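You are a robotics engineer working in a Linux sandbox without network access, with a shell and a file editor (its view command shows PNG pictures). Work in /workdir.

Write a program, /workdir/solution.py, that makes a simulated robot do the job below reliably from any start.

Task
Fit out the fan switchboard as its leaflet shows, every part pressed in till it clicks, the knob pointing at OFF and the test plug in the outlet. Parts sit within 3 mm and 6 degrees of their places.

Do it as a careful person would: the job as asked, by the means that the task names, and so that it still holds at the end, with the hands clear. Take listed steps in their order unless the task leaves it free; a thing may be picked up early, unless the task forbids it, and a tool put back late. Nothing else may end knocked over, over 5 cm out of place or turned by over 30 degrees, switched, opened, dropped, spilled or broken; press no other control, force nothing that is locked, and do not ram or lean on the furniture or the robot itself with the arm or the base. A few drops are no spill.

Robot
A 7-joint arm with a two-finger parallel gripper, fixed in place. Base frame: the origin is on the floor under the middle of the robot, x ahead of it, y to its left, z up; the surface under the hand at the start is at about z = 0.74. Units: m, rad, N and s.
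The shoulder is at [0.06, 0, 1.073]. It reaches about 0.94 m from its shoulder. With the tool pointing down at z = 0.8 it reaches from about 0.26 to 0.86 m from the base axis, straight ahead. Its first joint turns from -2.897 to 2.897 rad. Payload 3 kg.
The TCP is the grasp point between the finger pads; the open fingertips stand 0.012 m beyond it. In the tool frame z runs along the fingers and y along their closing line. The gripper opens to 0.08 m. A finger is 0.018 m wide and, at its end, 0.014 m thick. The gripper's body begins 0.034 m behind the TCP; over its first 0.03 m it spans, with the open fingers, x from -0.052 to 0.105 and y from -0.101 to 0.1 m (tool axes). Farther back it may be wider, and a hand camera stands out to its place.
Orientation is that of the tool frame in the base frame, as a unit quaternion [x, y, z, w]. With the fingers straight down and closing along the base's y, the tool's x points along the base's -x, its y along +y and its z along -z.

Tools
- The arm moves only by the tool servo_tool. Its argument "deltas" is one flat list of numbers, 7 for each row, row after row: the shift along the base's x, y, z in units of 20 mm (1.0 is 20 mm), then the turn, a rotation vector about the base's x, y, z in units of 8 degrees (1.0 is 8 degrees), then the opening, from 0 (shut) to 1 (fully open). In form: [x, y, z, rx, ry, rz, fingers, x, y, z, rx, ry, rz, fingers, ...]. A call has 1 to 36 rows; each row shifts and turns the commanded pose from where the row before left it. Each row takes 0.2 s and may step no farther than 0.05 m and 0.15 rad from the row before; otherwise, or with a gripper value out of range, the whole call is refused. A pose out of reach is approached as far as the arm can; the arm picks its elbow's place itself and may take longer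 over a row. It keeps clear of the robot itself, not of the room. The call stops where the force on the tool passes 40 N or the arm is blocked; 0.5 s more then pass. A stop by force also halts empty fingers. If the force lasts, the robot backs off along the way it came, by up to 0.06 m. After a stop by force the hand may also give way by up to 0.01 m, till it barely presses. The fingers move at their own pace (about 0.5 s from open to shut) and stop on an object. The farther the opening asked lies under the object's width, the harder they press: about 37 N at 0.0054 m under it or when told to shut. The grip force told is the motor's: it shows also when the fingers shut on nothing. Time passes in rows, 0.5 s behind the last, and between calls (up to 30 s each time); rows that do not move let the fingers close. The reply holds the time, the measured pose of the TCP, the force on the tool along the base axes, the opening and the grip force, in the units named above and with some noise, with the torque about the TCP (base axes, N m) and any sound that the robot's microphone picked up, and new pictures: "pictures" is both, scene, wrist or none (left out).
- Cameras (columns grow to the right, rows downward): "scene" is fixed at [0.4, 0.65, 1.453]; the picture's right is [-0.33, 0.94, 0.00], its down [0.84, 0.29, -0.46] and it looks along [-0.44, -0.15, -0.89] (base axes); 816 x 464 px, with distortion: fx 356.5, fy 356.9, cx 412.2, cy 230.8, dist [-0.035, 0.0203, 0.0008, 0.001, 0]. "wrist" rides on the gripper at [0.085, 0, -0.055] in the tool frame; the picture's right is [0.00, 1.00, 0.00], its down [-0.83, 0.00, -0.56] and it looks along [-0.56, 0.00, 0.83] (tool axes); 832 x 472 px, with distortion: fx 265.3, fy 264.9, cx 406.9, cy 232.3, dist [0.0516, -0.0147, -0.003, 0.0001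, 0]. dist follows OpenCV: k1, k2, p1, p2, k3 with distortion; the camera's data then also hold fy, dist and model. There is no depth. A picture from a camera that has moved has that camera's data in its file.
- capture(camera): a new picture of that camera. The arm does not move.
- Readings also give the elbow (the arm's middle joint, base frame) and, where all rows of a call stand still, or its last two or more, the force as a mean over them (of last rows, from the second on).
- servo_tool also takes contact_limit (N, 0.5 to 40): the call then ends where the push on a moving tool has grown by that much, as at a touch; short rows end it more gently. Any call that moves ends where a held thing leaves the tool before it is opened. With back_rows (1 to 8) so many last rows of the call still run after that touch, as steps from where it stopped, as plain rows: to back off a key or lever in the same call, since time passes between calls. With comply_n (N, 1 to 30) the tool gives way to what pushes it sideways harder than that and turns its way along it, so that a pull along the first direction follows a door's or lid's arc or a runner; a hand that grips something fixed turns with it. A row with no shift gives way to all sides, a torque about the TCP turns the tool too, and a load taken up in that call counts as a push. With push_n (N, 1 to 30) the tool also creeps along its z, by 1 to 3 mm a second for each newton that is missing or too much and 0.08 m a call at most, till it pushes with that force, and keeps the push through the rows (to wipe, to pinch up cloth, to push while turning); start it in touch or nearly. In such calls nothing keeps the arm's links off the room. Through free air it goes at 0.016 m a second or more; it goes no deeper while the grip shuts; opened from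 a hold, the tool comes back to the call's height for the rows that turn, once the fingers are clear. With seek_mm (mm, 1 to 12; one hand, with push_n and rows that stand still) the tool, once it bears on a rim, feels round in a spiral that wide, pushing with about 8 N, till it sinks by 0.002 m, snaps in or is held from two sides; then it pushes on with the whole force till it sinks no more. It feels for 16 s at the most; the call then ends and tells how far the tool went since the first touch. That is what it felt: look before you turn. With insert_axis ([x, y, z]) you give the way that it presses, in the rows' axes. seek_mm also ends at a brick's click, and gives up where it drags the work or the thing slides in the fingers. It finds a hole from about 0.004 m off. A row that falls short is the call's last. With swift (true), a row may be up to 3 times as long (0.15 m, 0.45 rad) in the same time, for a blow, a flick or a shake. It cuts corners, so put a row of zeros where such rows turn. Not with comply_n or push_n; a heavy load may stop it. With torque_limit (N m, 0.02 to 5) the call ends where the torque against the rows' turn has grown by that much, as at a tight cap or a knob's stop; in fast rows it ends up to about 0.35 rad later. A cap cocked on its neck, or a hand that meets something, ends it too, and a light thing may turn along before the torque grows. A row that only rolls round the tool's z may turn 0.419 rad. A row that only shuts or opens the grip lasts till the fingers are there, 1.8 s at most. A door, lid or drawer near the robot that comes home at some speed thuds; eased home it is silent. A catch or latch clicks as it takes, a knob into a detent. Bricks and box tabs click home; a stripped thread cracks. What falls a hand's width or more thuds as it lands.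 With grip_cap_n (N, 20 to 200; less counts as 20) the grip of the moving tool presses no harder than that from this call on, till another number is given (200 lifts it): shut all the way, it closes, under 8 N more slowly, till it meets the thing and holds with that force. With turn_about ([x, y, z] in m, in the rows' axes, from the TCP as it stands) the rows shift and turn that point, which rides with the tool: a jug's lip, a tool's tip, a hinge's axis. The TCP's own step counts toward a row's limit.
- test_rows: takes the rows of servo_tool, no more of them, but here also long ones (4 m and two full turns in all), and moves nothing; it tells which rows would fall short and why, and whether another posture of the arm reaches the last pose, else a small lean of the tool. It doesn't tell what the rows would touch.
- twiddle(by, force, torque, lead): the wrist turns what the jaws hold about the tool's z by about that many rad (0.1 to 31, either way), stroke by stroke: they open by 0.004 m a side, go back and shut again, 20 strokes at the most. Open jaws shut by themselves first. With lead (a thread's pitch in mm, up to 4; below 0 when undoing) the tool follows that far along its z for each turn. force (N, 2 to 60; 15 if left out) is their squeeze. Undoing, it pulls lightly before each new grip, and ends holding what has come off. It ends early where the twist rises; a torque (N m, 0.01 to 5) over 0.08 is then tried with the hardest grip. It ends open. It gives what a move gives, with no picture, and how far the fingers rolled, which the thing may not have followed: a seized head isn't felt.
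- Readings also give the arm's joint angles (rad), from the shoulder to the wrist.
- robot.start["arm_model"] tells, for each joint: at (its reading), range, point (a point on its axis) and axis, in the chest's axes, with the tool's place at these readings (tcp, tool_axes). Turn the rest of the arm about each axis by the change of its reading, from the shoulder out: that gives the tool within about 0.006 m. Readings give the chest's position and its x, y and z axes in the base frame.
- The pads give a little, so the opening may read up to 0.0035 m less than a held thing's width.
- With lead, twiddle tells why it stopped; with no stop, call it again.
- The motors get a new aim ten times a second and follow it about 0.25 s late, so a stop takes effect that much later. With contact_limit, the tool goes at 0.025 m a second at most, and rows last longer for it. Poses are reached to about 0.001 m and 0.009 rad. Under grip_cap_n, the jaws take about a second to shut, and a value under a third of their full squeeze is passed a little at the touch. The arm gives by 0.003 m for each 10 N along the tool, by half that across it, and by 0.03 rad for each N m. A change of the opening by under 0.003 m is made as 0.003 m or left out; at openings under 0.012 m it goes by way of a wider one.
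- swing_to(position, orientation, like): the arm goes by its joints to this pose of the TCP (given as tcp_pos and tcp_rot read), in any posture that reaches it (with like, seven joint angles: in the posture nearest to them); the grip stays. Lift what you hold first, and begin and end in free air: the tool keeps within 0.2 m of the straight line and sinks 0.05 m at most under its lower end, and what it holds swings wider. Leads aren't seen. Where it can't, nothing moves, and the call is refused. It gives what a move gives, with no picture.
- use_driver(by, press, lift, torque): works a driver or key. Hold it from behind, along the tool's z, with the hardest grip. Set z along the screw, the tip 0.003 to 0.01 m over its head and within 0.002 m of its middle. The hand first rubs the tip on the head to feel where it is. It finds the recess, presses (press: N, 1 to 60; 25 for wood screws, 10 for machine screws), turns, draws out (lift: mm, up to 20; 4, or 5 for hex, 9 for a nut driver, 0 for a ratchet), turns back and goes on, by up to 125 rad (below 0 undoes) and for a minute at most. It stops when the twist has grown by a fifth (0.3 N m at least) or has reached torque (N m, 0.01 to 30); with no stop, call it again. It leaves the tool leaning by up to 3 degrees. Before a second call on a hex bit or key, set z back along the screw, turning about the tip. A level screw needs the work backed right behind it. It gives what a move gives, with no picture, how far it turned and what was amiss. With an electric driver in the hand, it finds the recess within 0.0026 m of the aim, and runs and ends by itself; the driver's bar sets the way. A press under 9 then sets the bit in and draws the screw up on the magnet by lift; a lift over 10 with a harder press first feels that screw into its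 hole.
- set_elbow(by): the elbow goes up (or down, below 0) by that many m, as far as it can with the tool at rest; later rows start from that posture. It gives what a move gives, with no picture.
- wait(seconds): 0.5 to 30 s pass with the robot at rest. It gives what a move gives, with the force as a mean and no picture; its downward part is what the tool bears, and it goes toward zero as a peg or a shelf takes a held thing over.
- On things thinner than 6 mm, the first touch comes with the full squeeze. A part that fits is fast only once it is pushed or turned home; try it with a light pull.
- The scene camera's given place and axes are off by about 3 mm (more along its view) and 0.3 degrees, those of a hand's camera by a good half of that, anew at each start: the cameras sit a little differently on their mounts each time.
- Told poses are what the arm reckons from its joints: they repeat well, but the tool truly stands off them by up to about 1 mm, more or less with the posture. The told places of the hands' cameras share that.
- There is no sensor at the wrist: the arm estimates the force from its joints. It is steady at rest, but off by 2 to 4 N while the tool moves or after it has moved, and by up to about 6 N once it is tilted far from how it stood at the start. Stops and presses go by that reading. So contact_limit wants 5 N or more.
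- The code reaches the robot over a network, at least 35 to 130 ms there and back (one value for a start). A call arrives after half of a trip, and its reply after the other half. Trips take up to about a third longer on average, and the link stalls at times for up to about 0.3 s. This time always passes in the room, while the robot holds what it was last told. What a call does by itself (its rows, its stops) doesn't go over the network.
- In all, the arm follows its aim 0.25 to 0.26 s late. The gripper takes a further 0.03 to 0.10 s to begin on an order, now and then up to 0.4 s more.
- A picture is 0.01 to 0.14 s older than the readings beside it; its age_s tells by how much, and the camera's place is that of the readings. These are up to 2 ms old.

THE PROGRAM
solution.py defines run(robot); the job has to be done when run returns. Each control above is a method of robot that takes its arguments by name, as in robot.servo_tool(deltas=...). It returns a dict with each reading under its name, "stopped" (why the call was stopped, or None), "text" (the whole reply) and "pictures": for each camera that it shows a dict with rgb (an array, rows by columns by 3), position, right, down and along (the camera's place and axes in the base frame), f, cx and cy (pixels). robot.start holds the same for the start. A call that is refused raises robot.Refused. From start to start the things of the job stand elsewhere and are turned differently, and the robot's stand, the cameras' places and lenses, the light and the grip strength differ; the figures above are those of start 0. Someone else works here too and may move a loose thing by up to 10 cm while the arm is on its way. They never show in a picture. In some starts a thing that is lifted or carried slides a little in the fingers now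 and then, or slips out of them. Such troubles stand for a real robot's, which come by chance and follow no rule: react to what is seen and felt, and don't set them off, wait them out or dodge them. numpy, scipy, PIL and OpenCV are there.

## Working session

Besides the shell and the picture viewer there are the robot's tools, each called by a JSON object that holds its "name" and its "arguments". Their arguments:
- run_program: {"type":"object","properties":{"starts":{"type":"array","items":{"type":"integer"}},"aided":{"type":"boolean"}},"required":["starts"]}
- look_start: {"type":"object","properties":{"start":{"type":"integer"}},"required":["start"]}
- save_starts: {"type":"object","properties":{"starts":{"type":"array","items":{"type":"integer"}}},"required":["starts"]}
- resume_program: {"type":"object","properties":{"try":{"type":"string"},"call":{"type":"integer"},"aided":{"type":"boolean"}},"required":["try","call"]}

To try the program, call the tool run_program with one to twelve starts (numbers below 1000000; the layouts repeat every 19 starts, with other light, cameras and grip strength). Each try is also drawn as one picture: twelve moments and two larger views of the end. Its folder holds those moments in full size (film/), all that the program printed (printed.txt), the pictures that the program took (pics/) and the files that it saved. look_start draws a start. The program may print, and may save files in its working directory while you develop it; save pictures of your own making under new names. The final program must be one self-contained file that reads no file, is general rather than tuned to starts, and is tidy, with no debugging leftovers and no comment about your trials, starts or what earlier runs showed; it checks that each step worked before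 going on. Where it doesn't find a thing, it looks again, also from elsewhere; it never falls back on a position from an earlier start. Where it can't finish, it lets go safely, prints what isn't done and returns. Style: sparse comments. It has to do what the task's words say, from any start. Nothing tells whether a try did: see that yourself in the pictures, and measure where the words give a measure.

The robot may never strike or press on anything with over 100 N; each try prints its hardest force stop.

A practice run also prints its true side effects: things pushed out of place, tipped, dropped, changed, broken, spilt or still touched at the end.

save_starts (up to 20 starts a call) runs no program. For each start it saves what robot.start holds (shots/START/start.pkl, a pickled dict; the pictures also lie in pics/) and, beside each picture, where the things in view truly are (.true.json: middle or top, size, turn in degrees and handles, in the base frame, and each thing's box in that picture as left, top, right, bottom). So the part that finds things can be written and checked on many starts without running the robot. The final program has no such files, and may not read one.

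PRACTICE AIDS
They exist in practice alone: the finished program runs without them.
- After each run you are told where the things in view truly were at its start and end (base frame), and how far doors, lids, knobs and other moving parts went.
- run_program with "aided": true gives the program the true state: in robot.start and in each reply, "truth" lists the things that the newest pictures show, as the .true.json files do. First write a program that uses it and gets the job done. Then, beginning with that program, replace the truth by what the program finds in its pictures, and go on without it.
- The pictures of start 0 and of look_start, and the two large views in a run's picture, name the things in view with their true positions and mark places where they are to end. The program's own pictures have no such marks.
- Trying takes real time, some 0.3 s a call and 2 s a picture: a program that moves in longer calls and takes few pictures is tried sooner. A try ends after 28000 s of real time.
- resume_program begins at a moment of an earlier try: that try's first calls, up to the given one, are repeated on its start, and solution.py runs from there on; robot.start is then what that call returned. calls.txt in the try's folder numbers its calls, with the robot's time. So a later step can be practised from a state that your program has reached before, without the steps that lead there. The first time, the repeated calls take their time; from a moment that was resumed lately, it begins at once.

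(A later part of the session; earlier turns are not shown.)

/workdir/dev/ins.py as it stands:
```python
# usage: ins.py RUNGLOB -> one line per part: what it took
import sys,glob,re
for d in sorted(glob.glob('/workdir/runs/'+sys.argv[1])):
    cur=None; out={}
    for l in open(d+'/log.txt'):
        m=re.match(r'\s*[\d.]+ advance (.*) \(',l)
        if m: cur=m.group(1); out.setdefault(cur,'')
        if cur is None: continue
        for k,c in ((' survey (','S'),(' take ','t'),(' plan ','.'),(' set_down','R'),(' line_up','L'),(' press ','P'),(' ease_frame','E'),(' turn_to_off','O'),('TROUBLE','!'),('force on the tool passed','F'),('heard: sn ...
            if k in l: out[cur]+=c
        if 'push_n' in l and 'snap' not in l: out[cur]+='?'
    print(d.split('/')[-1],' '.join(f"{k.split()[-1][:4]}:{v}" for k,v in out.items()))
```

{"name": "run_program", "arguments": {"starts": [38,39,40,41,42,43]}}

```text
start 38: the program ran to its end; ended at 1003 s after 436 calls; force stops 0; side effects: none; picture: runs/032_start38/film.png
truly, at the start (base frame, m): black fuse module middle [0.301, 0.614, 0.758], turned 48.0 degrees; red lamp module middle [0.411, 0.535, 0.755], turned 127.0 degrees; white switch module middle [0.177, 0.364, 0.756], turned -118.0 degrees; grey regulator module middle [0.351, 0.345, 0.759], turned -158.0 degrees; white switch module middle [0.35, 0.273, 0.756], turned 125.0 degrees; white outlet module middle [0.273, 0.346, 0.754], turned -86.0 degrees; cover frame middle [0.101, 0.578, 0.745], turned 18.0 degrees; speed knob middle [0.061, 0.318, 0.749], turned 138.0 degrees; orange test plug middle [0.413, 0.664, 0.756], turned 14.0 degrees; red t-shirt middle [0.608, 0.462, 0.757], its own corners (two of the hem, then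 the upper outer ends) [[0.667, 0.558, 0.757], [0.521, 0.499, 0.753], [0.555, 0.287, 0.761], [0.646, 0.331, 0.784]], the middle of its top edge [0.648, 0.416, 0.741], 36% lying open
truly, at the end (base frame, m): black fuse module middle [0.039, 0.387, 0.751], turned 90.0 degrees; red lamp module middle [0.411, 0.535, 0.755], turned 127.0 degrees; white switch module middle [0.177, 0.364, 0.756], turned -118.0 degrees; grey regulator module middle [0.351, 0.345, 0.759], turned -158.0 degrees; white switch module middle [0.35, 0.273, 0.756], turned 125.0 degrees; white outlet module middle [0.273, 0.346, 0.754], turned -86.0 degrees; cover frame middle [0.101, 0.578, 0.745], turned 18.0 degrees; speed knob middle [0.061, 0.318, 0.749], turned 138.0 degrees; orange test plug middle [0.413, 0.664, 0.756], turned 14.0 degrees; yellow scrap tray middle [-0.085, 0.395, 0.752], turned 0.0 degrees; cracked impeller middle [-0.093, 0.57, 0.756], turned 0.0 degrees; white grille middle [-0.26, 0.385, 0.822], turned 0.0 degrees; red spinner nut middle [-0.26, 0.385, 0.815], turned 0.0 degrees
  90.8 TROUBLE the fuse is not where it was
 200.9 TROUBLE the hand finds no way to take the fuse
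 211.3 UNTWIST [-0.187, 0.916, 1.428, 2.808, -1.932, 0.728, 1.271]
 284.3 TROUBLE the fingers met something on the way to the fuse
 354.2 TROUBLE the fingers met something on the way to the fuse
 355.2 UNTWIST [-1.089, -0.082, 2.77, 3.014, 0.066, -0.391, 0.061]
Stopped: the fingers met something on the way to the fuse.
Not fitted: fuse, lamp, first switch, second switch, regulator, outlet, cover frame, knob, test plug.
1003.3 end {'calls': 436, 'views': 96}

start 39: the program ran to its end; ended at 589 s after 290 calls; force stops 5, the hardest at 40 N; side effects: none; picture: runs/032_start39/film.png
truly, at the start (base frame, m): black fuse module middle [0.543, -0.028, 0.758], turned -163.0 degrees; red lamp module middle [0.455, -0.335, 0.755], turned -34.0 degrees; white switch module middle [0.281, -0.217, 0.756], turned 87.0 degrees; grey regulator module middle [0.366, -0.108, 0.759], turned -3.0 degrees; white switch module middle [0.253, -0.279, 0.756], turned 123.0 degrees; white outlet module middle [0.478, 0.041, 0.754], turned -139.0 degrees; cover frame middle [0.63, -0.219, 0.745], turned -108.0 degrees; speed knob middle [0.459, -0.071, 0.749], turned 158.0 degrees; orange test plug middle [0.403, -0.43, 0.761], turned -4.0 degrees; red t-shirt middle [0.18, -0.474, 0.757], its own corners (two of the hem, then the upper outer ends) [[0.206, -0.583, 0.757], [0.267, -0.439, 0.753], [0.093, -0.312, 0.761], [0.06, -0.408, 0.784]], the middle of its top edge [0.119, -0.469, 0.741], 36% lying open
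truly, at the end (base frame, m): black fuse module middle [0.501, -0.156, 0.781], turned -135.0 degrees; red lamp module middle [0.486, -0.172, 0.778], turned 45.0 degrees; white switch module middle [0.422, -0.236, 0.779], turned 45.0 degrees; grey regulator module middle [0.446, -0.212, 0.782], turned -135.0 degrees; white switch module middle [0.469, -0.188, 0.779], turned -135.0 degrees; white outlet module middle [0.398, -0.26, 0.777], turned -134.0 degrees; cover frame middle [0.446, -0.212, 0.785], turned 45.0 degrees; speed knob middle [0.446, -0.212, 0.8], turned -134.0 degrees; orange test plug middle [0.399, -0.26, 0.796], turned -134.0 degrees; red t-shirt middle [0.18, -0.474, 0.757], its own corners (two of the hem, then the upper outer ends) [[0.206, -0.583, 0.757], [0.267, -0.439, 0.753], [0.093, -0.312, 0.761], [0.06, -0.408, 0.784]], the middle of its top edge [0.119, -0.469, 0.741], 36% lying open; switchboard leaflet middle [0.712, -0.445, 0.873], turned -136.0 degrees; yellow scrap tray middle [0.622, 0.064, 0.752], turned -135.0 degrees
 414.7 TROUBLE the test plug cannot be made out in the fingers
 454.9 UNTWIST [-2.388, -0.845, 2.073, 1.876, 0.503, 1.009, -1.431]
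All parts have clicked home.
 589.4 end {'calls': 290, 'views': 62}

start 40: the program ran to its end; ended at 471 s after 250 calls; force stops 1, the hardest at 40 N; side effects: none; picture: runs/032_start40/film.png
truly, at the start (base frame, m): black fuse module middle [0.134, 0.399, 0.758], turned 179.0 degrees; red lamp module middle [0.232, 0.351, 0.755], turned -108.0 degrees; white switch module middle [0.085, 0.508, 0.756], turned -138.0 degrees; grey regulator module middle [0.299, 0.292, 0.759], turned -104.0 degrees; white switch module middle [0.373, 0.356, 0.756], turned -4.0 degrees; white outlet module middle [0.002, 0.535, 0.754], turned -139.0 degrees; cover frame middle [0.292, 0.614, 0.745], turned -43.0 degrees; speed knob middle [0.123, 0.652, 0.749], turned -43.0 degrees; orange test plug middle [0.447, 0.532, 0.761], turned -43.0 degrees; yellow scrap tray middle [-0.028, 0.658, 0.752], turned -45.0 degrees
truly, at the end (base frame, m): black fuse module middle [0.192, 0.537, 0.78], turned 135.0 degrees; red lamp module middle [0.208, 0.521, 0.778], turned -45.0 degrees; white switch module middle [0.272, 0.457, 0.778], turned -45.0 degrees; grey regulator module middle [0.248, 0.481, 0.782], turned -45.0 degrees; white switch module middle [0.224, 0.505, 0.778], turned 135.0 degrees; white outlet module middle [0.295, 0.433, 0.776], turned -45.0 degrees; cover frame middle [0.248, 0.481, 0.785], turned 135.0 degrees; speed knob middle [0.248, 0.481, 0.8], turned -43.0 degrees; orange test plug middle [0.296, 0.434, 0.795], turned -45.0 degrees; switchboard leaflet middle [0.474, 0.734, 0.873], turned -49.0 degrees; red t-shirt middle [0.509, 0.215, 0.757], its own corners (two of the hem, then the upper outer ends) [[0.619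, 0.241, 0.757], [0.474, 0.302, 0.753], [0.348, 0.128, 0.761], [0.444, 0.095, 0.784]], the middle of its top edge [0.504, 0.154, 0.741], 36% lying open; yellow scrap tray middle [-0.028, 0.658, 0.752], turned -45.0 degrees
 175.4 TROUBLE the arm was stopped on its way
 352.5 TROUBLE the knob is not where it was
All parts have clicked home.
 471.1 end {'calls': 250, 'views': 58}

start 41: the program ran to its end; ended at 352 s after 168 calls; force stops 2, the hardest at 40 N; side effects: none; picture: runs/032_start41/film.png
truly, at the start (base frame, m): black fuse module middle [0.373, -0.394, 0.758], turned 2.0 degrees; red lamp module middle [0.264, -0.278, 0.755], turned -60.0 degrees; white switch module middle [0.347, -0.298, 0.756], turned -146.0 degrees; grey regulator module middle [0.432, -0.448, 0.759], turned 6.0 degrees; white switch module middle [0.44, -0.162, 0.756], turned -140.0 degrees; white outlet module middle [0.548, -0.109, 0.754], turned -18.0 degrees; cover frame middle [0.641, -0.334, 0.745], turned -133.0 degrees; speed knob middle [0.732, -0.369, 0.749], turned -47.0 degrees; orange test plug middle [0.548, -0.485, 0.763], turned -4.0 degrees; red t-shirt middle [0.25, -0.545, 0.757], its own corners (two of the hem, then the upper outer ends) [[0.277, -0.654, 0.757], [0.338, -0.51, 0.753], [0.164, -0.383, 0.761], [0.13, -0.479, 0.784]], the middle of its top edge [0.189, -0.54, 0.741], 36% lying open
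truly, at the end (base frame, m): red lamp module middle [0.556, -0.243, 0.778], turned 45.0 degrees; white switch module middle [0.492, -0.307, 0.778], turned -135.0 degrees; grey regulator module middle [0.516, -0.283, 0.782], turned -135.0 degrees; white switch module middle [0.54, -0.259, 0.779], turned -135.0 degrees; white outlet module middle [0.468, -0.331, 0.777], turned -135.0 degrees; cover frame middle [0.516, -0.283, 0.785], turned 45.0 degrees; speed knob middle [0.516, -0.283, 0.8], turned -135.0 degrees; orange test plug middle [0.469, -0.331, 0.796], turned -135.0 degrees; red t-shirt middle [0.25, -0.545, 0.757], its own corners (two of the hem, then the upper outer ends) [[0.277, -0.654, 0.757], [0.338, -0.51, 0.753], [0.164, -0.383, 0.761], [0.13, -0.479, 0.784]], the middle of its top edge [0.189, -0.54, 0.741], 36% lying open; switchboard leaflet middle [0.754, -0.541, 0.873], turned -135.0 degrees
All parts have clicked home.
 351.5 end {'calls': 168, 'views': 38}

start 42: the program ran to its end; ended at 354 s after 177 calls; force stops 0; side effects: none; picture: runs/032_start42/film.png
truly, at the start (base frame, m): black fuse module middle [0.107, 0.603, 0.758], turned -138.0 degrees; red lamp module middle [0.425, 0.408, 0.755], turned 178.0 degrees; white switch module middle [0.053, 0.448, 0.756], turned -124.0 degrees; grey regulator module middle [0.353, 0.285, 0.759], turned 123.0 degrees; white switch module middle [0.038, 0.556, 0.756], turned 102.0 degrees; white outlet module middle [0.123, 0.39, 0.754], turned 85.0 degrees; cover frame middle [0.302, 0.657, 0.745], turned -43.0 degrees; speed knob middle [0.075, 0.52, 0.749], turned -45.0 degrees; orange test plug middle [0.458, 0.531, 0.761], turned -75.0 degrees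; yellow scrap tray middle [-0.028, 0.658, 0.752], turned -45.0 degrees; white grille middle [-0.159, 0.774, 0.822], turned -45.0 degrees; red spinner nut middle [-0.159, 0.774, 0.815], turned -45.0 degrees
truly, at the end (base frame, m): black fuse module middle [0.192, 0.537, 0.78], turned -45.0 degrees; red lamp module middle [0.208, 0.521, 0.778], turned 134.0 degrees; white switch module middle [0.224, 0.505, 0.778], turned -45.0 degrees; grey regulator module middle [0.247, 0.481, 0.782], turned -45.0 degrees; white switch module middle [0.272, 0.457, 0.778], turned 135.0 degrees; white outlet module middle [0.295, 0.433, 0.777], turned -45.0 degrees; cover frame middle [0.247, 0.481, 0.785], turned -45.0 degrees; speed knob middle [0.247, 0.481, 0.8], turned -45.0 degrees; orange test plug middle [0.296, 0.434, 0.796], turned -45.0 degrees; red t-shirt middle [0.509, 0.215, 0.757], its own corners (two of the hem, then the upper outer ends) [[0.619, 0.241, 0.757], [0.474, 0.302, 0.753], [0.348, 0.128, 0.761], [0.444, 0.095, 0.784]], the middle of its top edge [0.504, 0.154, 0.741], 36% lying open; switchboard leaflet middle [0.46, 0.763, 0.873], turned -41.0 degrees; yellow scrap tray middle [-0.028, 0.658, 0.752], turned -45.0 degrees
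All parts have clicked home.
 353.6 end {'calls': 177, 'views': 41}

start 43: the program ran to its end; ended at 342 s after 164 calls; force stops 1, the hardest at 40 N; side effects: none; picture: runs/032_start43/film.png
truly, at the start (base frame, m): black fuse module middle [0.53, 0.095, 0.758], turned -22.0 degrees; red lamp module middle [0.529, 0.325, 0.755], turned -2.0 degrees; white switch module middle [0.495, 0.177, 0.756], turned 127.0 degrees; grey regulator module middle [0.628, -0.012, 0.759], turned 82.0 degrees; white switch module middle [0.481, 0.351, 0.756], turned 158.0 degrees; white outlet module middle [0.726, 0.373, 0.754], turned -47.0 degrees; cover frame middle [0.764, 0.183, 0.745], turned -88.0 degrees; speed knob middle [0.481, 0.258, 0.749], turned 68.0 degrees; orange test plug middle [0.786, 0.013, 0.762], turned 165.0 degrees; red t-shirt middle [0.612, -0.208, 0.757], its own corners (two of the hem, then the upper outer ends) [[0.708, -0.267, 0.757], [0.649, -0.122, 0.753], [0.437, -0.155, 0.761], [0.481, -0.247, 0.784]], the middle of its top edge [0.565, -0.248, 0.741], 36% lying open
truly, at the end (base frame, m): black fuse module middle [0.615, 0.244, 0.78], turned 90.0 degrees; red lamp module middle [0.615, 0.221, 0.777], turned 90.0 degrees; white switch module middle [0.615, 0.199, 0.778], turned 90.0 degrees; grey regulator module middle [0.615, 0.165, 0.782], turned -91.0 degrees; white switch module middle [0.615, 0.131, 0.778], turned 90.0 degrees; white outlet module middle [0.615, 0.098, 0.777], turned -90.0 degrees; cover frame middle [0.615, 0.165, 0.785], turned 90.0 degrees; speed knob middle [0.615, 0.165, 0.8], turned -91.0 degrees; orange test plug middle [0.616, 0.097, 0.796], turned -90.0 degrees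; switchboard leaflet middle [0.943, 0.159, 0.873], turned -93.0 degrees; red t-shirt middle [0.612, -0.208, 0.757], its own corners (two of the hem, then the upper outer ends) [[0.708, -0.267, 0.757], [0.649, -0.122, 0.753], [0.437, -0.155, 0.761], [0.481, -0.247, 0.784]], the middle of its top edge [0.565, -0.248, 0.741], 36% lying open; yellow scrap tray middle [0.545, 0.485, 0.752], turned -90.0 degrees
All parts have clicked home.
 342.2 end {'calls': 164, 'views': 38}
```

```bash
cd /workdir && python3 dev/ins.py '032*'; head -c 14000 runs/032_start38/log.txt | cut -c1-230
```

```text
032_start38 fuse:St.Rt..!St.Rt..t!USt.!St.!USt.Rt.Rt.Rt.Rt.Rt.Rt.Rt.Rt.Rt.Rt.Rt.Rt.Rt.Rt.Rt.Rt.Rt.Rt.Rt.Rt.Rt.Rt.Rt.Rt.R
032_start39 fuse:St.LF* lamp:t.Rt.L*F swit:t.L?FP* swit:t.L?Ft.L* regu:t.LF?P* outl:t.L* fram:t.LEP* knob:t.L* plug:t.Rt.L!SUt.Rt...Rt..L*
032_start40 fuse:St.L* lamp:t.L* swit:t.L* swit:t.L* regu:t.v!St.L?P* outl:t.LF?* fram:t.Lt.LP* knob:t.!St.L* plug:t.Rt.L*
032_start41 fuse:St.L* lamp:t.L*F swit:t.LF* swit:t.L* regu:t.L?* outl:t.L* fram:t.LP* knob:t.Rt.L* plug:t.L*
032_start42 fuse:St.L* lamp:t.Rt.L* swit:t.L* swit:t.L* regu:t.L* outl:t.L* fram:t.LEP* knob:t.L* plug:t.Rt.L*
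032_start43 fuse:St.LF* lamp:t.L* swit:t.L* swit:t.L* regu:t.L* outl:t.L* fram:t.LP* knob:t.L* plug:t.Rt.L*
   3.2    #1 n11  [0.4 0.2 1.1] miss [ 0.3 -0.4 -0.8  0.1 -0.3 -0.1] F [1.2, 0.6, -0.6] op 80.0 q [0.  0.  1.6 0. ] 
   4.2    #2 n2 {'pictures': 'wrist'} [0.4 0.2 1.1] miss [0.3 0.1 1.1 0.1 0.  0. ] F [0.9, 0.9, 0.3] op 80.0 q [0.  0.  1.6 0. ] 
   4.2   view 1
   4.2 advance fuse (call 2)
   4.2 survey (call 2)
  10.6    #4 n17  [  -0.1    9.7  142.5  111.1 -111.8   28.1] miss [-0.2  0.1 -0.6 -0.1  0.3  0.3] F [0.6, 0.4, -0.9] op 80.0 q [ 0.4 -0.3  1.3 -0.1] 
  11.6    #5 n2 {'pictures': 'wrist'} [  -0.1    9.3  142.2  111.1 -111.9   27.8] miss [ 0.1 -0.   0.4 -0.2 -0.2 -0. ] F [1.2, 0.7, -0.2] op 80.0 q [ 0.4 -0.3  1.3 -0.1] 
  11.6   view 2
  15.2    #7 n14  [-134.1  -30.4  118.5   36.6 -164.     3.9] miss [-0.6 -1.1  0.4  0.   0.2 -0.2] F [1.4, 0.4, -1.6] op 80.0 q [0.5 0.2 0.7 0.8] 
  16.2    #8 n2 {'pictures': 'wrist'} [-134.   -30.6  118.6   36.6 -164.     3.9] miss [ 0.  -0.2 -0.1  0.  -0.  -0. ] F [1.3, 0.2, -1.4] op 80.0 q [0.5 0.2 0.7 0.8] 
  16.2   view 3
  19.0    #10 n10  [-101.5  -98.5  111.7  104.8 -136.3    9. ] miss [ 0.3  0.7 -0.  -0.1 -0.1 -0.1] F [1.1, 0.2, -0.3] op 80.0 q [0.4 0.1 0.7 0. ] 
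  19.9    #11 n2 {'pictures': 'wrist'} [-101.5  -98.5  111.8  104.9 -136.4    8.8] miss [ 0.  -0.  -0.1 -0.  -0.2 -0. ] F [1.2, 0.2, -0.3] op 80.0 q [0.4 0.1 0.7 0. ] 
  19.9   view 4
  22.6    #13 n9  [ 115.5 -100.6  111.4  141.9  -99.4   12.4] miss [ 0.5 -0.7  0.3 -0.5  0.3  0. ] F [1.4, 0.1, -1.3] op 80.0 q [ 0.2 -0.3  0.7 -0.8] 
  23.6    #14 n2 {'pictures': 'wrist'} [ 114.8 -100.3  111.7  141.9  -99.8   12.6] miss [-0.5  0.6 -0.4  0.2 -0.   0.2] F [1.6, -0.2, -1.3] op 80.0 q [ 0.2 -0.3  0.7 -0.8] 
  23.6   view 5
  27.0    #16 n13  [ 128.6   19.7  109.1 -178.8   -0.4  -18.7] miss [ 0.3  0.3 -0.   0.3 -0.1 -0.2] F [0.1, -0.7, 0.4] op 80.0 q [ 0.3 -0.5  0.6 -1.7] 
  28.0    #17 n2 {'pictures': 'wrist'} [ 128.6   19.7  109.2 -178.8   -0.4  -18.7] miss [ 0.  -0.  -0.1  0.  -0.   0. ] F [0.1, -0.7, 0.4] op 80.0 q [ 0.3 -0.5  0.6 -1.7] 
  28.0   view 6
  29.9    #19 n5  [ 122.4  105.7  118.6 -174.3  -30.8  -18.2] miss [-0.2 -0.3  0.4 -0.  -0.1 -0.1] F [0.0, -0.9, -1.1] op 80.0 q [ 0.4 -0.5  0.6 -2. ] 
  30.9    #20 n2 {'pictures': 'wrist'} [ 122.6  105.5  118.8 -174.1  -30.6  -18.2] miss [ 0.2  0.3 -0.2  0.2  0.   0.1] F [-0.1, -0.8, -1.0] op 80.0 q [ 0.4 -0.5  0.6 -2. ] 
  30.9   view 7
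  33.9    #22 n11  [-161.3   99.6  119.5  177.    -0.2   31.3] miss [-0.3  0.4  0.1 -0.3  0.   0.1] F [0.4, 0.2, 0.0] op 80.0 q [ 0.4 -0.7  0.8 -1. ] 
  35.0    #23 n2 {'pictures': 'wrist'} [-161.2   99.6  119.6  177.    -0.2   31.3] miss [ 0.1 -0.  -0.1 -0.  -0.   0. ] F [0.5, 0.1, 0.1] op 80.0 q [ 0.4 -0.7  0.8 -1. ] 
  35.0   view 8
  35.0  board [234.7 465.7 778.8] mount [-2.4 -0.4 -0.4  0.3 -0.2 -0.2]
  35.0    fuse [  66.1  148.9  -40.5   -0.4   -0.1 -131.7]
  35.0    lamp [175.9  70.  -40.1  -0.7   0.1 -53.3]
  35.0    first switch [ 115.1 -192.3  -39.1   -1.9    1.1  124.7]
  35.0    second switch [ -58.1 -101.2  -39.1   -0.    -0.6 -118.6]
  35.0    regulator [ 116.6 -120.1  -39.4    0.    -1.1 -157.9]
  35.0    outlet [  38.2 -119.2  -39.2    0.4    0.6  -86.3]
  35.0    cover frame [-133.3  112.8  -39.7   -0.2    0.    18. ]
  35.0    knob [-174.4 -147.2  -39.2    0.6    1.8  138.3]
  35.0    test plug [184.1 178.6 -24.1 -85.   50.5  70.3]
  35.0 advance fuse (call 23)
  35.0 take fuse (call 23)
  35.0  plan fuse grip [   2.1    0.   -32.7   23.5    0.  -178.5] gap 58 rest [ 52.  116.  -39.5  -0.    0.  -90. ] 9.3s
  68.1    #25 n12  [  65.6  148.    37.8 -157.6  -70.8  -19.9] miss [ 1.   0.3 -0.3  0.2 -0.2 -0. ] F [0.1, -0.3, -1.3] op 57.9 q [ 0.3 -0.7  0.4 -2.3] 
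  69.1    #26 n2 {'pictures': 'wrist'} [  65.6  147.6   37.4 -157.6  -70.8  -19.9] miss [-0.4  0.3  0.3  0.  -0.  -0. ] F [0.5, -0.3, -1.3] op 57.9 q [ 0.3 -0.7  0.4 -2.3] 
  69.1   view 9
  69.1   track [ 65.9 148.5 -40.9  -0.2   0.5  47.8] moved [-0.4 -0.2 -0.4 -0.   0.2 -0.6] e0.65 c0.64 m0.00
  72.1    #27 n4 {'contact_limit': 8} [  64.8  147.    -8.5 -158.1  -70.3  -20.7] miss [-0.1  0.1  0.4 -0.2  0.3 -0.2] F [0.0, 0.2, -0.9] op 57.9 q [ 0.3 -0.8  0.4 -2.2] 
  73.6    #28 n1  [  64.9  147.    -8.5 -158.1  -70.3  -20.7] miss [ 0.1  0.1  0.   0.  -0.  -0. ] F [-0.2, 0.3, -0.9] op 44.2 q [ 0.3 -0.8  0.4 -2.2] 
  75.0    #29 n4  [  64.6  147.    36.9 -158.1  -70.3  -20.7] miss [-0.2 -0.2 -0.5  0.  -0.  -0. ] F [-0.7, 0.2, -1.9] op 44.2 q [ 0.3 -0.7  0.4 -2.2] 
  75.0 set_down (call 29)
  80.2    #30 n23  [  52.2  118.2   18.1  119.6 -119.2   15.4] miss [-0.1 -0.2  0.1  0.1 -0.3 -0.2] F [0.6, 0.2, -0.3] op 44.2 q [ 0.  -0.1  1.  -0.3] 
  81.2    #31 n2 {'pictures': 'wrist'} [  52.   117.8   17.8  119.6 -119.2   15.6] miss [0.3 0.2 0.4 0.1 0.1 0. ] F [1.1, 0.3, -0.3] op 44.2 q [ 0.  -0.1  1.  -0.3] 
  81.2   view 10
  81.2   track [ 53.2 121.3 -20.9  -1.9  -2.9 -90. ] moved [-5.4  1.2 -6.1  0.6 -3.3 -0.2] e0.62 c0.85 m0.00
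  82.8    #32 n1 {'contact_limit': 6} [  51.4  110.2   -0.6  120.8 -121.    11.8] miss [ 0.4 -0.2 -0.3  0.  -0.1  0.4] F [1.0, 0.4, -1.5] op 44.2 q [ 0.  -0.1  0.8 -0.3] 
  83.8    #33 n1  [  51.4  110.2   -0.6  120.8 -121.    11.8] miss [ 0. -0.  0. -0.  0.  0.] F [0.9, 0.5, -1.5] op 52.2 q [ 0.  -0.1  0.8 -0.3] 
  85.2    #34 n4  [  51.1  110.3   44.3  120.8 -121.    11.8] miss [-0.1  0.3  0.1 -0.   0.   0. ] F [1.1, 0.2, -1.3] op 52.2 q [ 0.  -0.1  0.9 -0.3] 
  85.2 advance fuse (call 34)
  85.2 take fuse (call 34)
  85.2  plan fuse grip [   0.    0.  -33.   -0.   -0. -180.] gap 58 rest None 0.1s
  86.9    #36 n4  [  52.5  116.    39.1  126.8 -127.6   -0.1] miss [-0.2 -0.3 -0.2 -0.1  0.1 -0.1] F [-0.5, 0.9, -0.7] op 58.2 q [ 0.  -0.   0.6 -0.3] 
  87.9    #37 n2 {'pictures': 'wrist'} [  52.2  116.2   38.2  126.7 -127.5   -0.1] miss [-0.2  0.3  0.9 -0.1  0.1  0. ] F [-0.9, 0.3, -0.5] op 58.2 q [ 0.  -0.   0.6 -0.3] 
  87.9   view 11
  87.9   track [ 48.8 131.2 -43.6  -3.2  -5.9 -95. ] moved [-15.4  -3.6  -4.5   1.6  -5.8  -4.7] e0.48 c0.62 m0.00
  87.9  plan fuse grip [   0.    0.  -33.   -0.   -0. -180.] gap 58 rest None 0.1s
  89.8    #39 n4  [  48.3  134.3   34.2  119.  -129.4    5.7] miss [ 0.3 -0.1  0.1  0.  -0.1 -0.2] F [0.9, -0.2, -0.6] op 58.2 q [ 0.  -0.   0.8 -0.2] 
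  90.8    #40 n2 {'pictures': 'wrist'} [  48.3  134.2   34.3  119.  -129.4    5.7] miss [ 0.1 -0.  -0.1 -0.   0.   0. ] F [0.7, -0.2, -0.6] op 58.2 q [ 0.  -0.   0.8 -0.2] 
  90.8   view 12
  90.8   track [ 49.3 130.3 -43.6  -2.9  -5.8 -94.6] moved [ 0.9  0.6 -0.1  0.1  0.3  0.4] e0.38 c0.52 m0.00
  90.8 TROUBLE the fuse is not where it was
  90.8 free_hand (call 40)
  92.1    #41 n2  [  47.9  134.3   79.2  119.  -129.4    5.7] miss [ 0.   0.5  0.1 -0.   0.   0. ] F [0.1, -0.3, -1.5] op 58.2 q [ 0.  -0.1  0.9 -0.2] 
  92.1 advance fuse (call 41)
  92.1 survey (call 41)
  94.2    #43 n7  [ -10.5   27.7  143.7  111.1 -115.5   24.9] miss [ 0.9 -0.2 -0.4  0.  -0.2  0.4] F [0.2, 0.1, -1.1] op 80.0 q [ 0.1 -0.1  1.3 -0.2] 
  95.2    #44 n2 {'pictures': 'wrist'} [ -10.3   28.2  143.6  111.1 -115.4   24.9] miss [-0.5 -0.2 -0.1 -0.1  0.1 -0. ] F [0.5, 0.8, -1.3] op 80.0 q [ 0.1 -0.1  1.3 -0.2] 
  95.2   view 13
  98.6    #46 n13  [-136.7  -22.5  128.8   34.1 -164.6    3.5] miss [-0.2 -0.7 -0.3 -0.1  0.2  0. ] F [1.0, 0.2, -0.5] op 80.0 q [0.1 0.3 0.7 0.8] 
  99.6    #47 n2 {'pictures': 'wrist'} [-136.4  -22.3  128.8   34.1 -164.6    3.5] miss [-0.3  0.1 -0.1  0.   0.   0. ] F [0.9, 0.2, -0.6] op 80.0 q [0.1 0.3 0.7 0.8] 
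  99.6   view 14
 102.4    #49 n10  [-116.7 -119.7   99.2   95.9 -138.1   11.8] miss [ 0.1  0.1  0.7  0.1  0.  -0.1] F [0.7, 0.9, -0.9] op 80.0 q [0.  0.1 0.7 0.1] 
 103.4    #50 n2 {'pictures': 'wrist'} [-116.7 -119.7   99.4   96.1 -138.2   11.6] miss [ 0.  -0.  -0.2 -0.  -0.2 -0.1] F [0.7, 0.9, -0.9] op 80.0 q [0.  0.1 0.7 0.1] 
 103.4   view 15
 106.1    #52 n10  [ 127.7  -92.4  107.2  142.7 -101.8    9.4] miss [-0.3 -0.9 -0.3 -0.   0.2 -0.2] F [0.6, -0.5, -0.4] op 80.0 q [-0.2 -0.1  0.7 -0.9] 
 107.1    #53 n2 {'pictures': 'wrist'} [ 127.3  -92.4  107.3  142.7 -102.     9.6] miss [-0.1  0.4 -0.1  0.2  0.   0.1] F [0.4, -0.7, -0.6] op 80.0 q [-0.2 -0.1  0.7 -0.9] 
 107.1   view 16
 110.3    #55 n12  [135.8  38.  107.2 177.2 -14.   20.2] miss [-0.1 -0.2  0.5 -0.2 -0.1  0.1] F [-0.7, 0.0, -2.1] op 80.0 q [-0.1 -0.3  0.6 -1.7] 
 111.3    #56 n2 {'pictures': 'wrist'} [135.5  37.6 107.8 177.1 -13.8  20.4] miss [-0.1  0.4 -0.6  0.   0.1 -0.1] F [-0.2, 0.2, -1.5] op 80.0 q [-0.1 -0.3  0.6 -1.7] 
 111.3   view 17
 113.3    #58 n6  [ 133.   104.7  117.9 -176.7  -24.7  -13.9] miss [ 0.2  0.1  0.3 -0.2 -0.3 -0.3] F [-0.3, 0.6, -0.8] op 80.0 q [ 0.1 -0.2  0.7 -2.1] 
 114.3    #59 n2 {'pictures': 'wrist'} [ 133.   104.4  117.9 -176.6  -24.5  -14.1] miss [-0.1  0.3 -0.   0.1  0.1  0.1] F [-0.1, 0.7, -1.0] op 80.0 q [ 0.1 -0.2  0.7 -2.1] 
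 114.3   view 18
 117.3    #61 n11  [-169.4   88.4  128.6 -177.3   -8.2  -25.8] miss [-0.1  0.3 -0.2 -0.2  0.2  0.3] F [0.9, -0.3, -1.1] op 80.0 q [ 0.1 -0.5  0.7 -1.2] 
 118.3    #62 n2 {'pictures': 'wrist'} [-169.6   88.5  128.6 -177.3   -8.4  -25.6] miss [-0.2 -0.1 -0.1  0.  -0.1 -0.1] F [0.7, -0.3, -1.1] op 80.0 q [ 0.1 -0.5  0.7 -1.2] 
 118.3   view 19
 118.3  board [234.7 465.7 779. ] mount [-2.8 -0.4 -0.7  0.3 -0.1 -0.1]
 118.3    fuse [ 48.7 119.  -30.  -69.2 -65.5 -72.9]
 118.3    lamp [176.2  69.7 -40.   -1.    1.4 126.7]
 118.3    first switch [ -58.3 -101.4  -39.4   -0.7    0.6   61.7]
 118.3    second switch [ 115.2 -192.5  -39.2   -0.5   -1.8  -55.2]
 118.3    regulator [ 116.4 -120.3  -39.6   -0.7   -1.2 -157.7]
 118.3    outlet [  38.2 -119.6  -39.5   -0.4   -0.   -86.4]
 118.3    cover frame [-133.5  112.9  -39.3   -0.     0.    18. ]
 118.3    knob [-174.4 -147.2  -39.2    0.3    1.5  137.9]
 118.3    test plug [184.4 178.9 -24.1 -85.2  50.3  71. ]
 118.3 advance fuse (call 62)
 118.3 take fuse (call 62)
 118.3  plan fuse grip [  8.   0. -25.   0. -90.   0.] gap 58 rest [-200.   -61.8  -28.8   69.3   69.3  -69.3] 9.1s
 153.1    #64 n19  [  49.8  143.7   23.9 -122.3  128.9    3.3] miss [-0.2  0.2  0.5 -0.  -0.   0. ] F [-0.1, -0.7, 0.1] op 57.9 q [-0.1  0.1  0.6 -0.4] 
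 154.1    #65 n2 {'pictures': 'wrist'} [  49.7  143.6   24.  -122.3  128.9    3.3] miss [ 0.1  0.1 -0.1  0.  -0.   0. ] F [-0.2, -0.6, 0.0] op 57.9 q [-0.1  0.1  0.6 -0.4] 
 154.1   view 20
 154.1   track [ 48.6 119.9 -30.8 -64.8  68.9  68.3] moved [0.8 0.1 0.9 0.2 0.4 0.1] e0.70 c0.35 m0.00
 157.0    #66 n4 {'contact_limit': 8} [  49.9  144.9  -21.9 -122.5  129.2    2.6] miss [-0.4  0.2  0.4  0.1  0.1 -0.2] F [-0.1, 0.7, -0.7] op 57.9 q [-0.1  0.1  0.5 -0.4] 
 158.5    #67 n1  [  49.8  144.8  -21.9 -122.5  129.2    2.6] miss [ 0.1  0.1 -0.   0.  -0.   0. ] F [0.9, 0.9, -0.6] op 44.3 q [-0.1  0.1  0.5 -0.4] 
 159.9    #68 n4  [  49.6  144.6   23.5 -122.5  129.2    2.6] miss [ 0.2  0.1 -0.4  0.  -0.   0. ] F [0.4, 0.1, -2.0] op 44.3 q [-0.1  0.1  0.6 -0.4] 
 159.9 set_down (call 68)
 166.2    #69 n28  [-200.5  -85.5    3.7 -127.5 -126.4    0.7] miss [ 1.3 -0.6  0.5  0.3 -0.   0.5] F [-0.4, 0.1, -2.0] op 44.3 q [ 0.5 -0.7  0.2 -2.6] 
 167.2    #70 n2 {'pictures': 'wrist'} [-200.6  -85.8    3.8 -127.  -127.     0.7] miss [-0.3 -0.1 -0.1 -0.  -0.  -0.5] F [0.0, -0.7, -0.9] op 44.3 q [ 0.5 -0.7  0.2 -2.6] 
 167.2   view 21
 167.2   track [-200.6  -59.4   -3.5   69.2   69.6  -69.8] moved [-0.6  0.1 -1.4  0.2  0.   0.1] e0.83 c0.71 m0.00
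 169.1    #71 n1 {'contact_limit': 6} [-199.2  -88.   -21.7 -127.2 -127.2    0.4] miss [ 0.2  0.8  0.3  0.1 -0.1  0.2] F [-0.3, 1.9, -0.7] op 44.3 q [ 0.3 -0.8  0.1 -2.5] 
 170.4    #72 n1  [-199.6  -87.9  -21.5  127.1  127.1    0.4] miss [ 0.1 -0.4 -0.2 -0.6  0.1  0. ] F [-0.3, 1.1, -0.4] op 52.3 q [ 0.3 -0.8  0.1 -2.4] 
 171.8    #73 n4  [-199.6  -87.7   24.   127.1  127.1    0.4] miss [ 0.2  0.  -0.5  0.  -0.  -0. ] F [0.0, 0.0, -1.2] op 52.3 q [ 0.6 -0.5  0.2 -2.7] 
 171.8 advance fuse (call 73)
 171.8 take fuse (call 73)
 171.8  plan fuse grip [  11.3    0.   -31.5   90.     0.  -155.9] gap 58 rest [ 52.  116.  -39.5  -0.    0.  -90. ] 9.3s
 188.8    #75 n29  [-199.8  -93.6   27.4 -110.   110.4   29.1] miss [ 0.3  0.5 -0.4  0.4 -0.1 -0.1] F [-0.5, 0.9, -0.6] op 58.2 q [ 1.2 -2.4  0.8  1.5] 
 189.8    #76 n2 {'pictures': 'wrist'} [-199.5  -93.6   27.3 -110.2  110.2   29.1] miss [ 0.  -0.3  0.1 -0.  -0.  -0.2] F [-0.4, 1.2, -0.7] op 58.2 q [ 1.2 -2.4  0.8  1.5] 
 189.8   view 22
 189.8   track [-200.7  -58.4  -36.2   62.2   65.   -71.9] moved [ 7.1 -1.6 -3.3 -1.8 -7.5 -0.5] e0.50 c0.71 m0.00
 189.8  plan fuse grip [  11.3    0.   -31.5   90.     0.  -155.9] gap 58 rest [ 52.  116.  -39.5  -0.    0.  -90. ] 8.3s
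 199.9    #78 n4  [-199.7  -87.7   24.  -116.3  113.9   23.3] miss [-0.3 -0.1  0.2 -0.1 -0.   0.4] F [-0.2, 0.6, -0.5] op 58.2 q [ 1.2 -2.1  0.8  1.4] 
 200.9    #79 n2 {'pictures': 'wrist'} [-199.8  -87.8   24.  -116.3  113.9   23.3] miss [ 0.1  0.1 -0.   0.   0.   0. ] F [-0.2, 0.5, -0.6] op 58.2 q [ 1.2 -2.1  0.8  1.4] 
 200.9   view 23
 200.9   track [-200.3  -50.2  -43.    66.8   59.4  -75.1] moved [ 5.7  0.7 -8.9  6.3 -1.1  1.9] e0.41 c0.75 m0.00
 200.9 TROUBLE the hand finds no way to take the fuse
 200.9 free_hand (call 79)
 211.3    #80 n2  [-200.2  -87.9   68.5 -116.3  113.9   23.3] miss [0.3 0.3 0.4 0.  0.  0. ] F [-0.7, 0.5, -0.7] op 58.2 q [ 1.4 -1.9  0.7  1.3] 
 211.3 advance fuse (call 80)
 211.3 UNTWIST [-0.187, 0.916, 1.428, 2.808, -1.932, 0.728, 1.271]
 216.7    #82 n8  [-193.9  -17.4  271.3 -121.6  132.7   -0.4] miss [ 0.   0.1 -0.4  0.2  0.2 -0.3] F [0.3, -0.1, -0.9] op 58.2 q [-0.5 -0.2  1.   0.3] 
 218.6   now [1.485, -0.272, 0.122, 2.423, 0.037, 0.993, 0.101] None
 218.6 survey (call 83)
 221.5    #85 n11  [   2.8   10.9  146.1  113.2 -106.3   31.8] miss [-0.7 -0.5  0.1 -0.2  0.1  0.2] F [1.3, 0.7, -0.5] op 80.0 q [-0.  -0.2  1.4 -0.3] 
 222.5    #86 n2 {'pictures': 'wrist'} [   2.4   10.5  146.5  113.4 -106.4   31.5] miss [ 0.5  0.4 -0.1 -0.  -0.3 -0.1] F [0.9, 0.4, 0.1] op 80.0 q [-0.  -0.2  1.4 -0.3] 
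 222.5   view 24
 226.4    #88 n16  [-139.3  -32.9  122.1   22.7 -170.5    1.9] miss [ 0.5  0.8  0.1  
```

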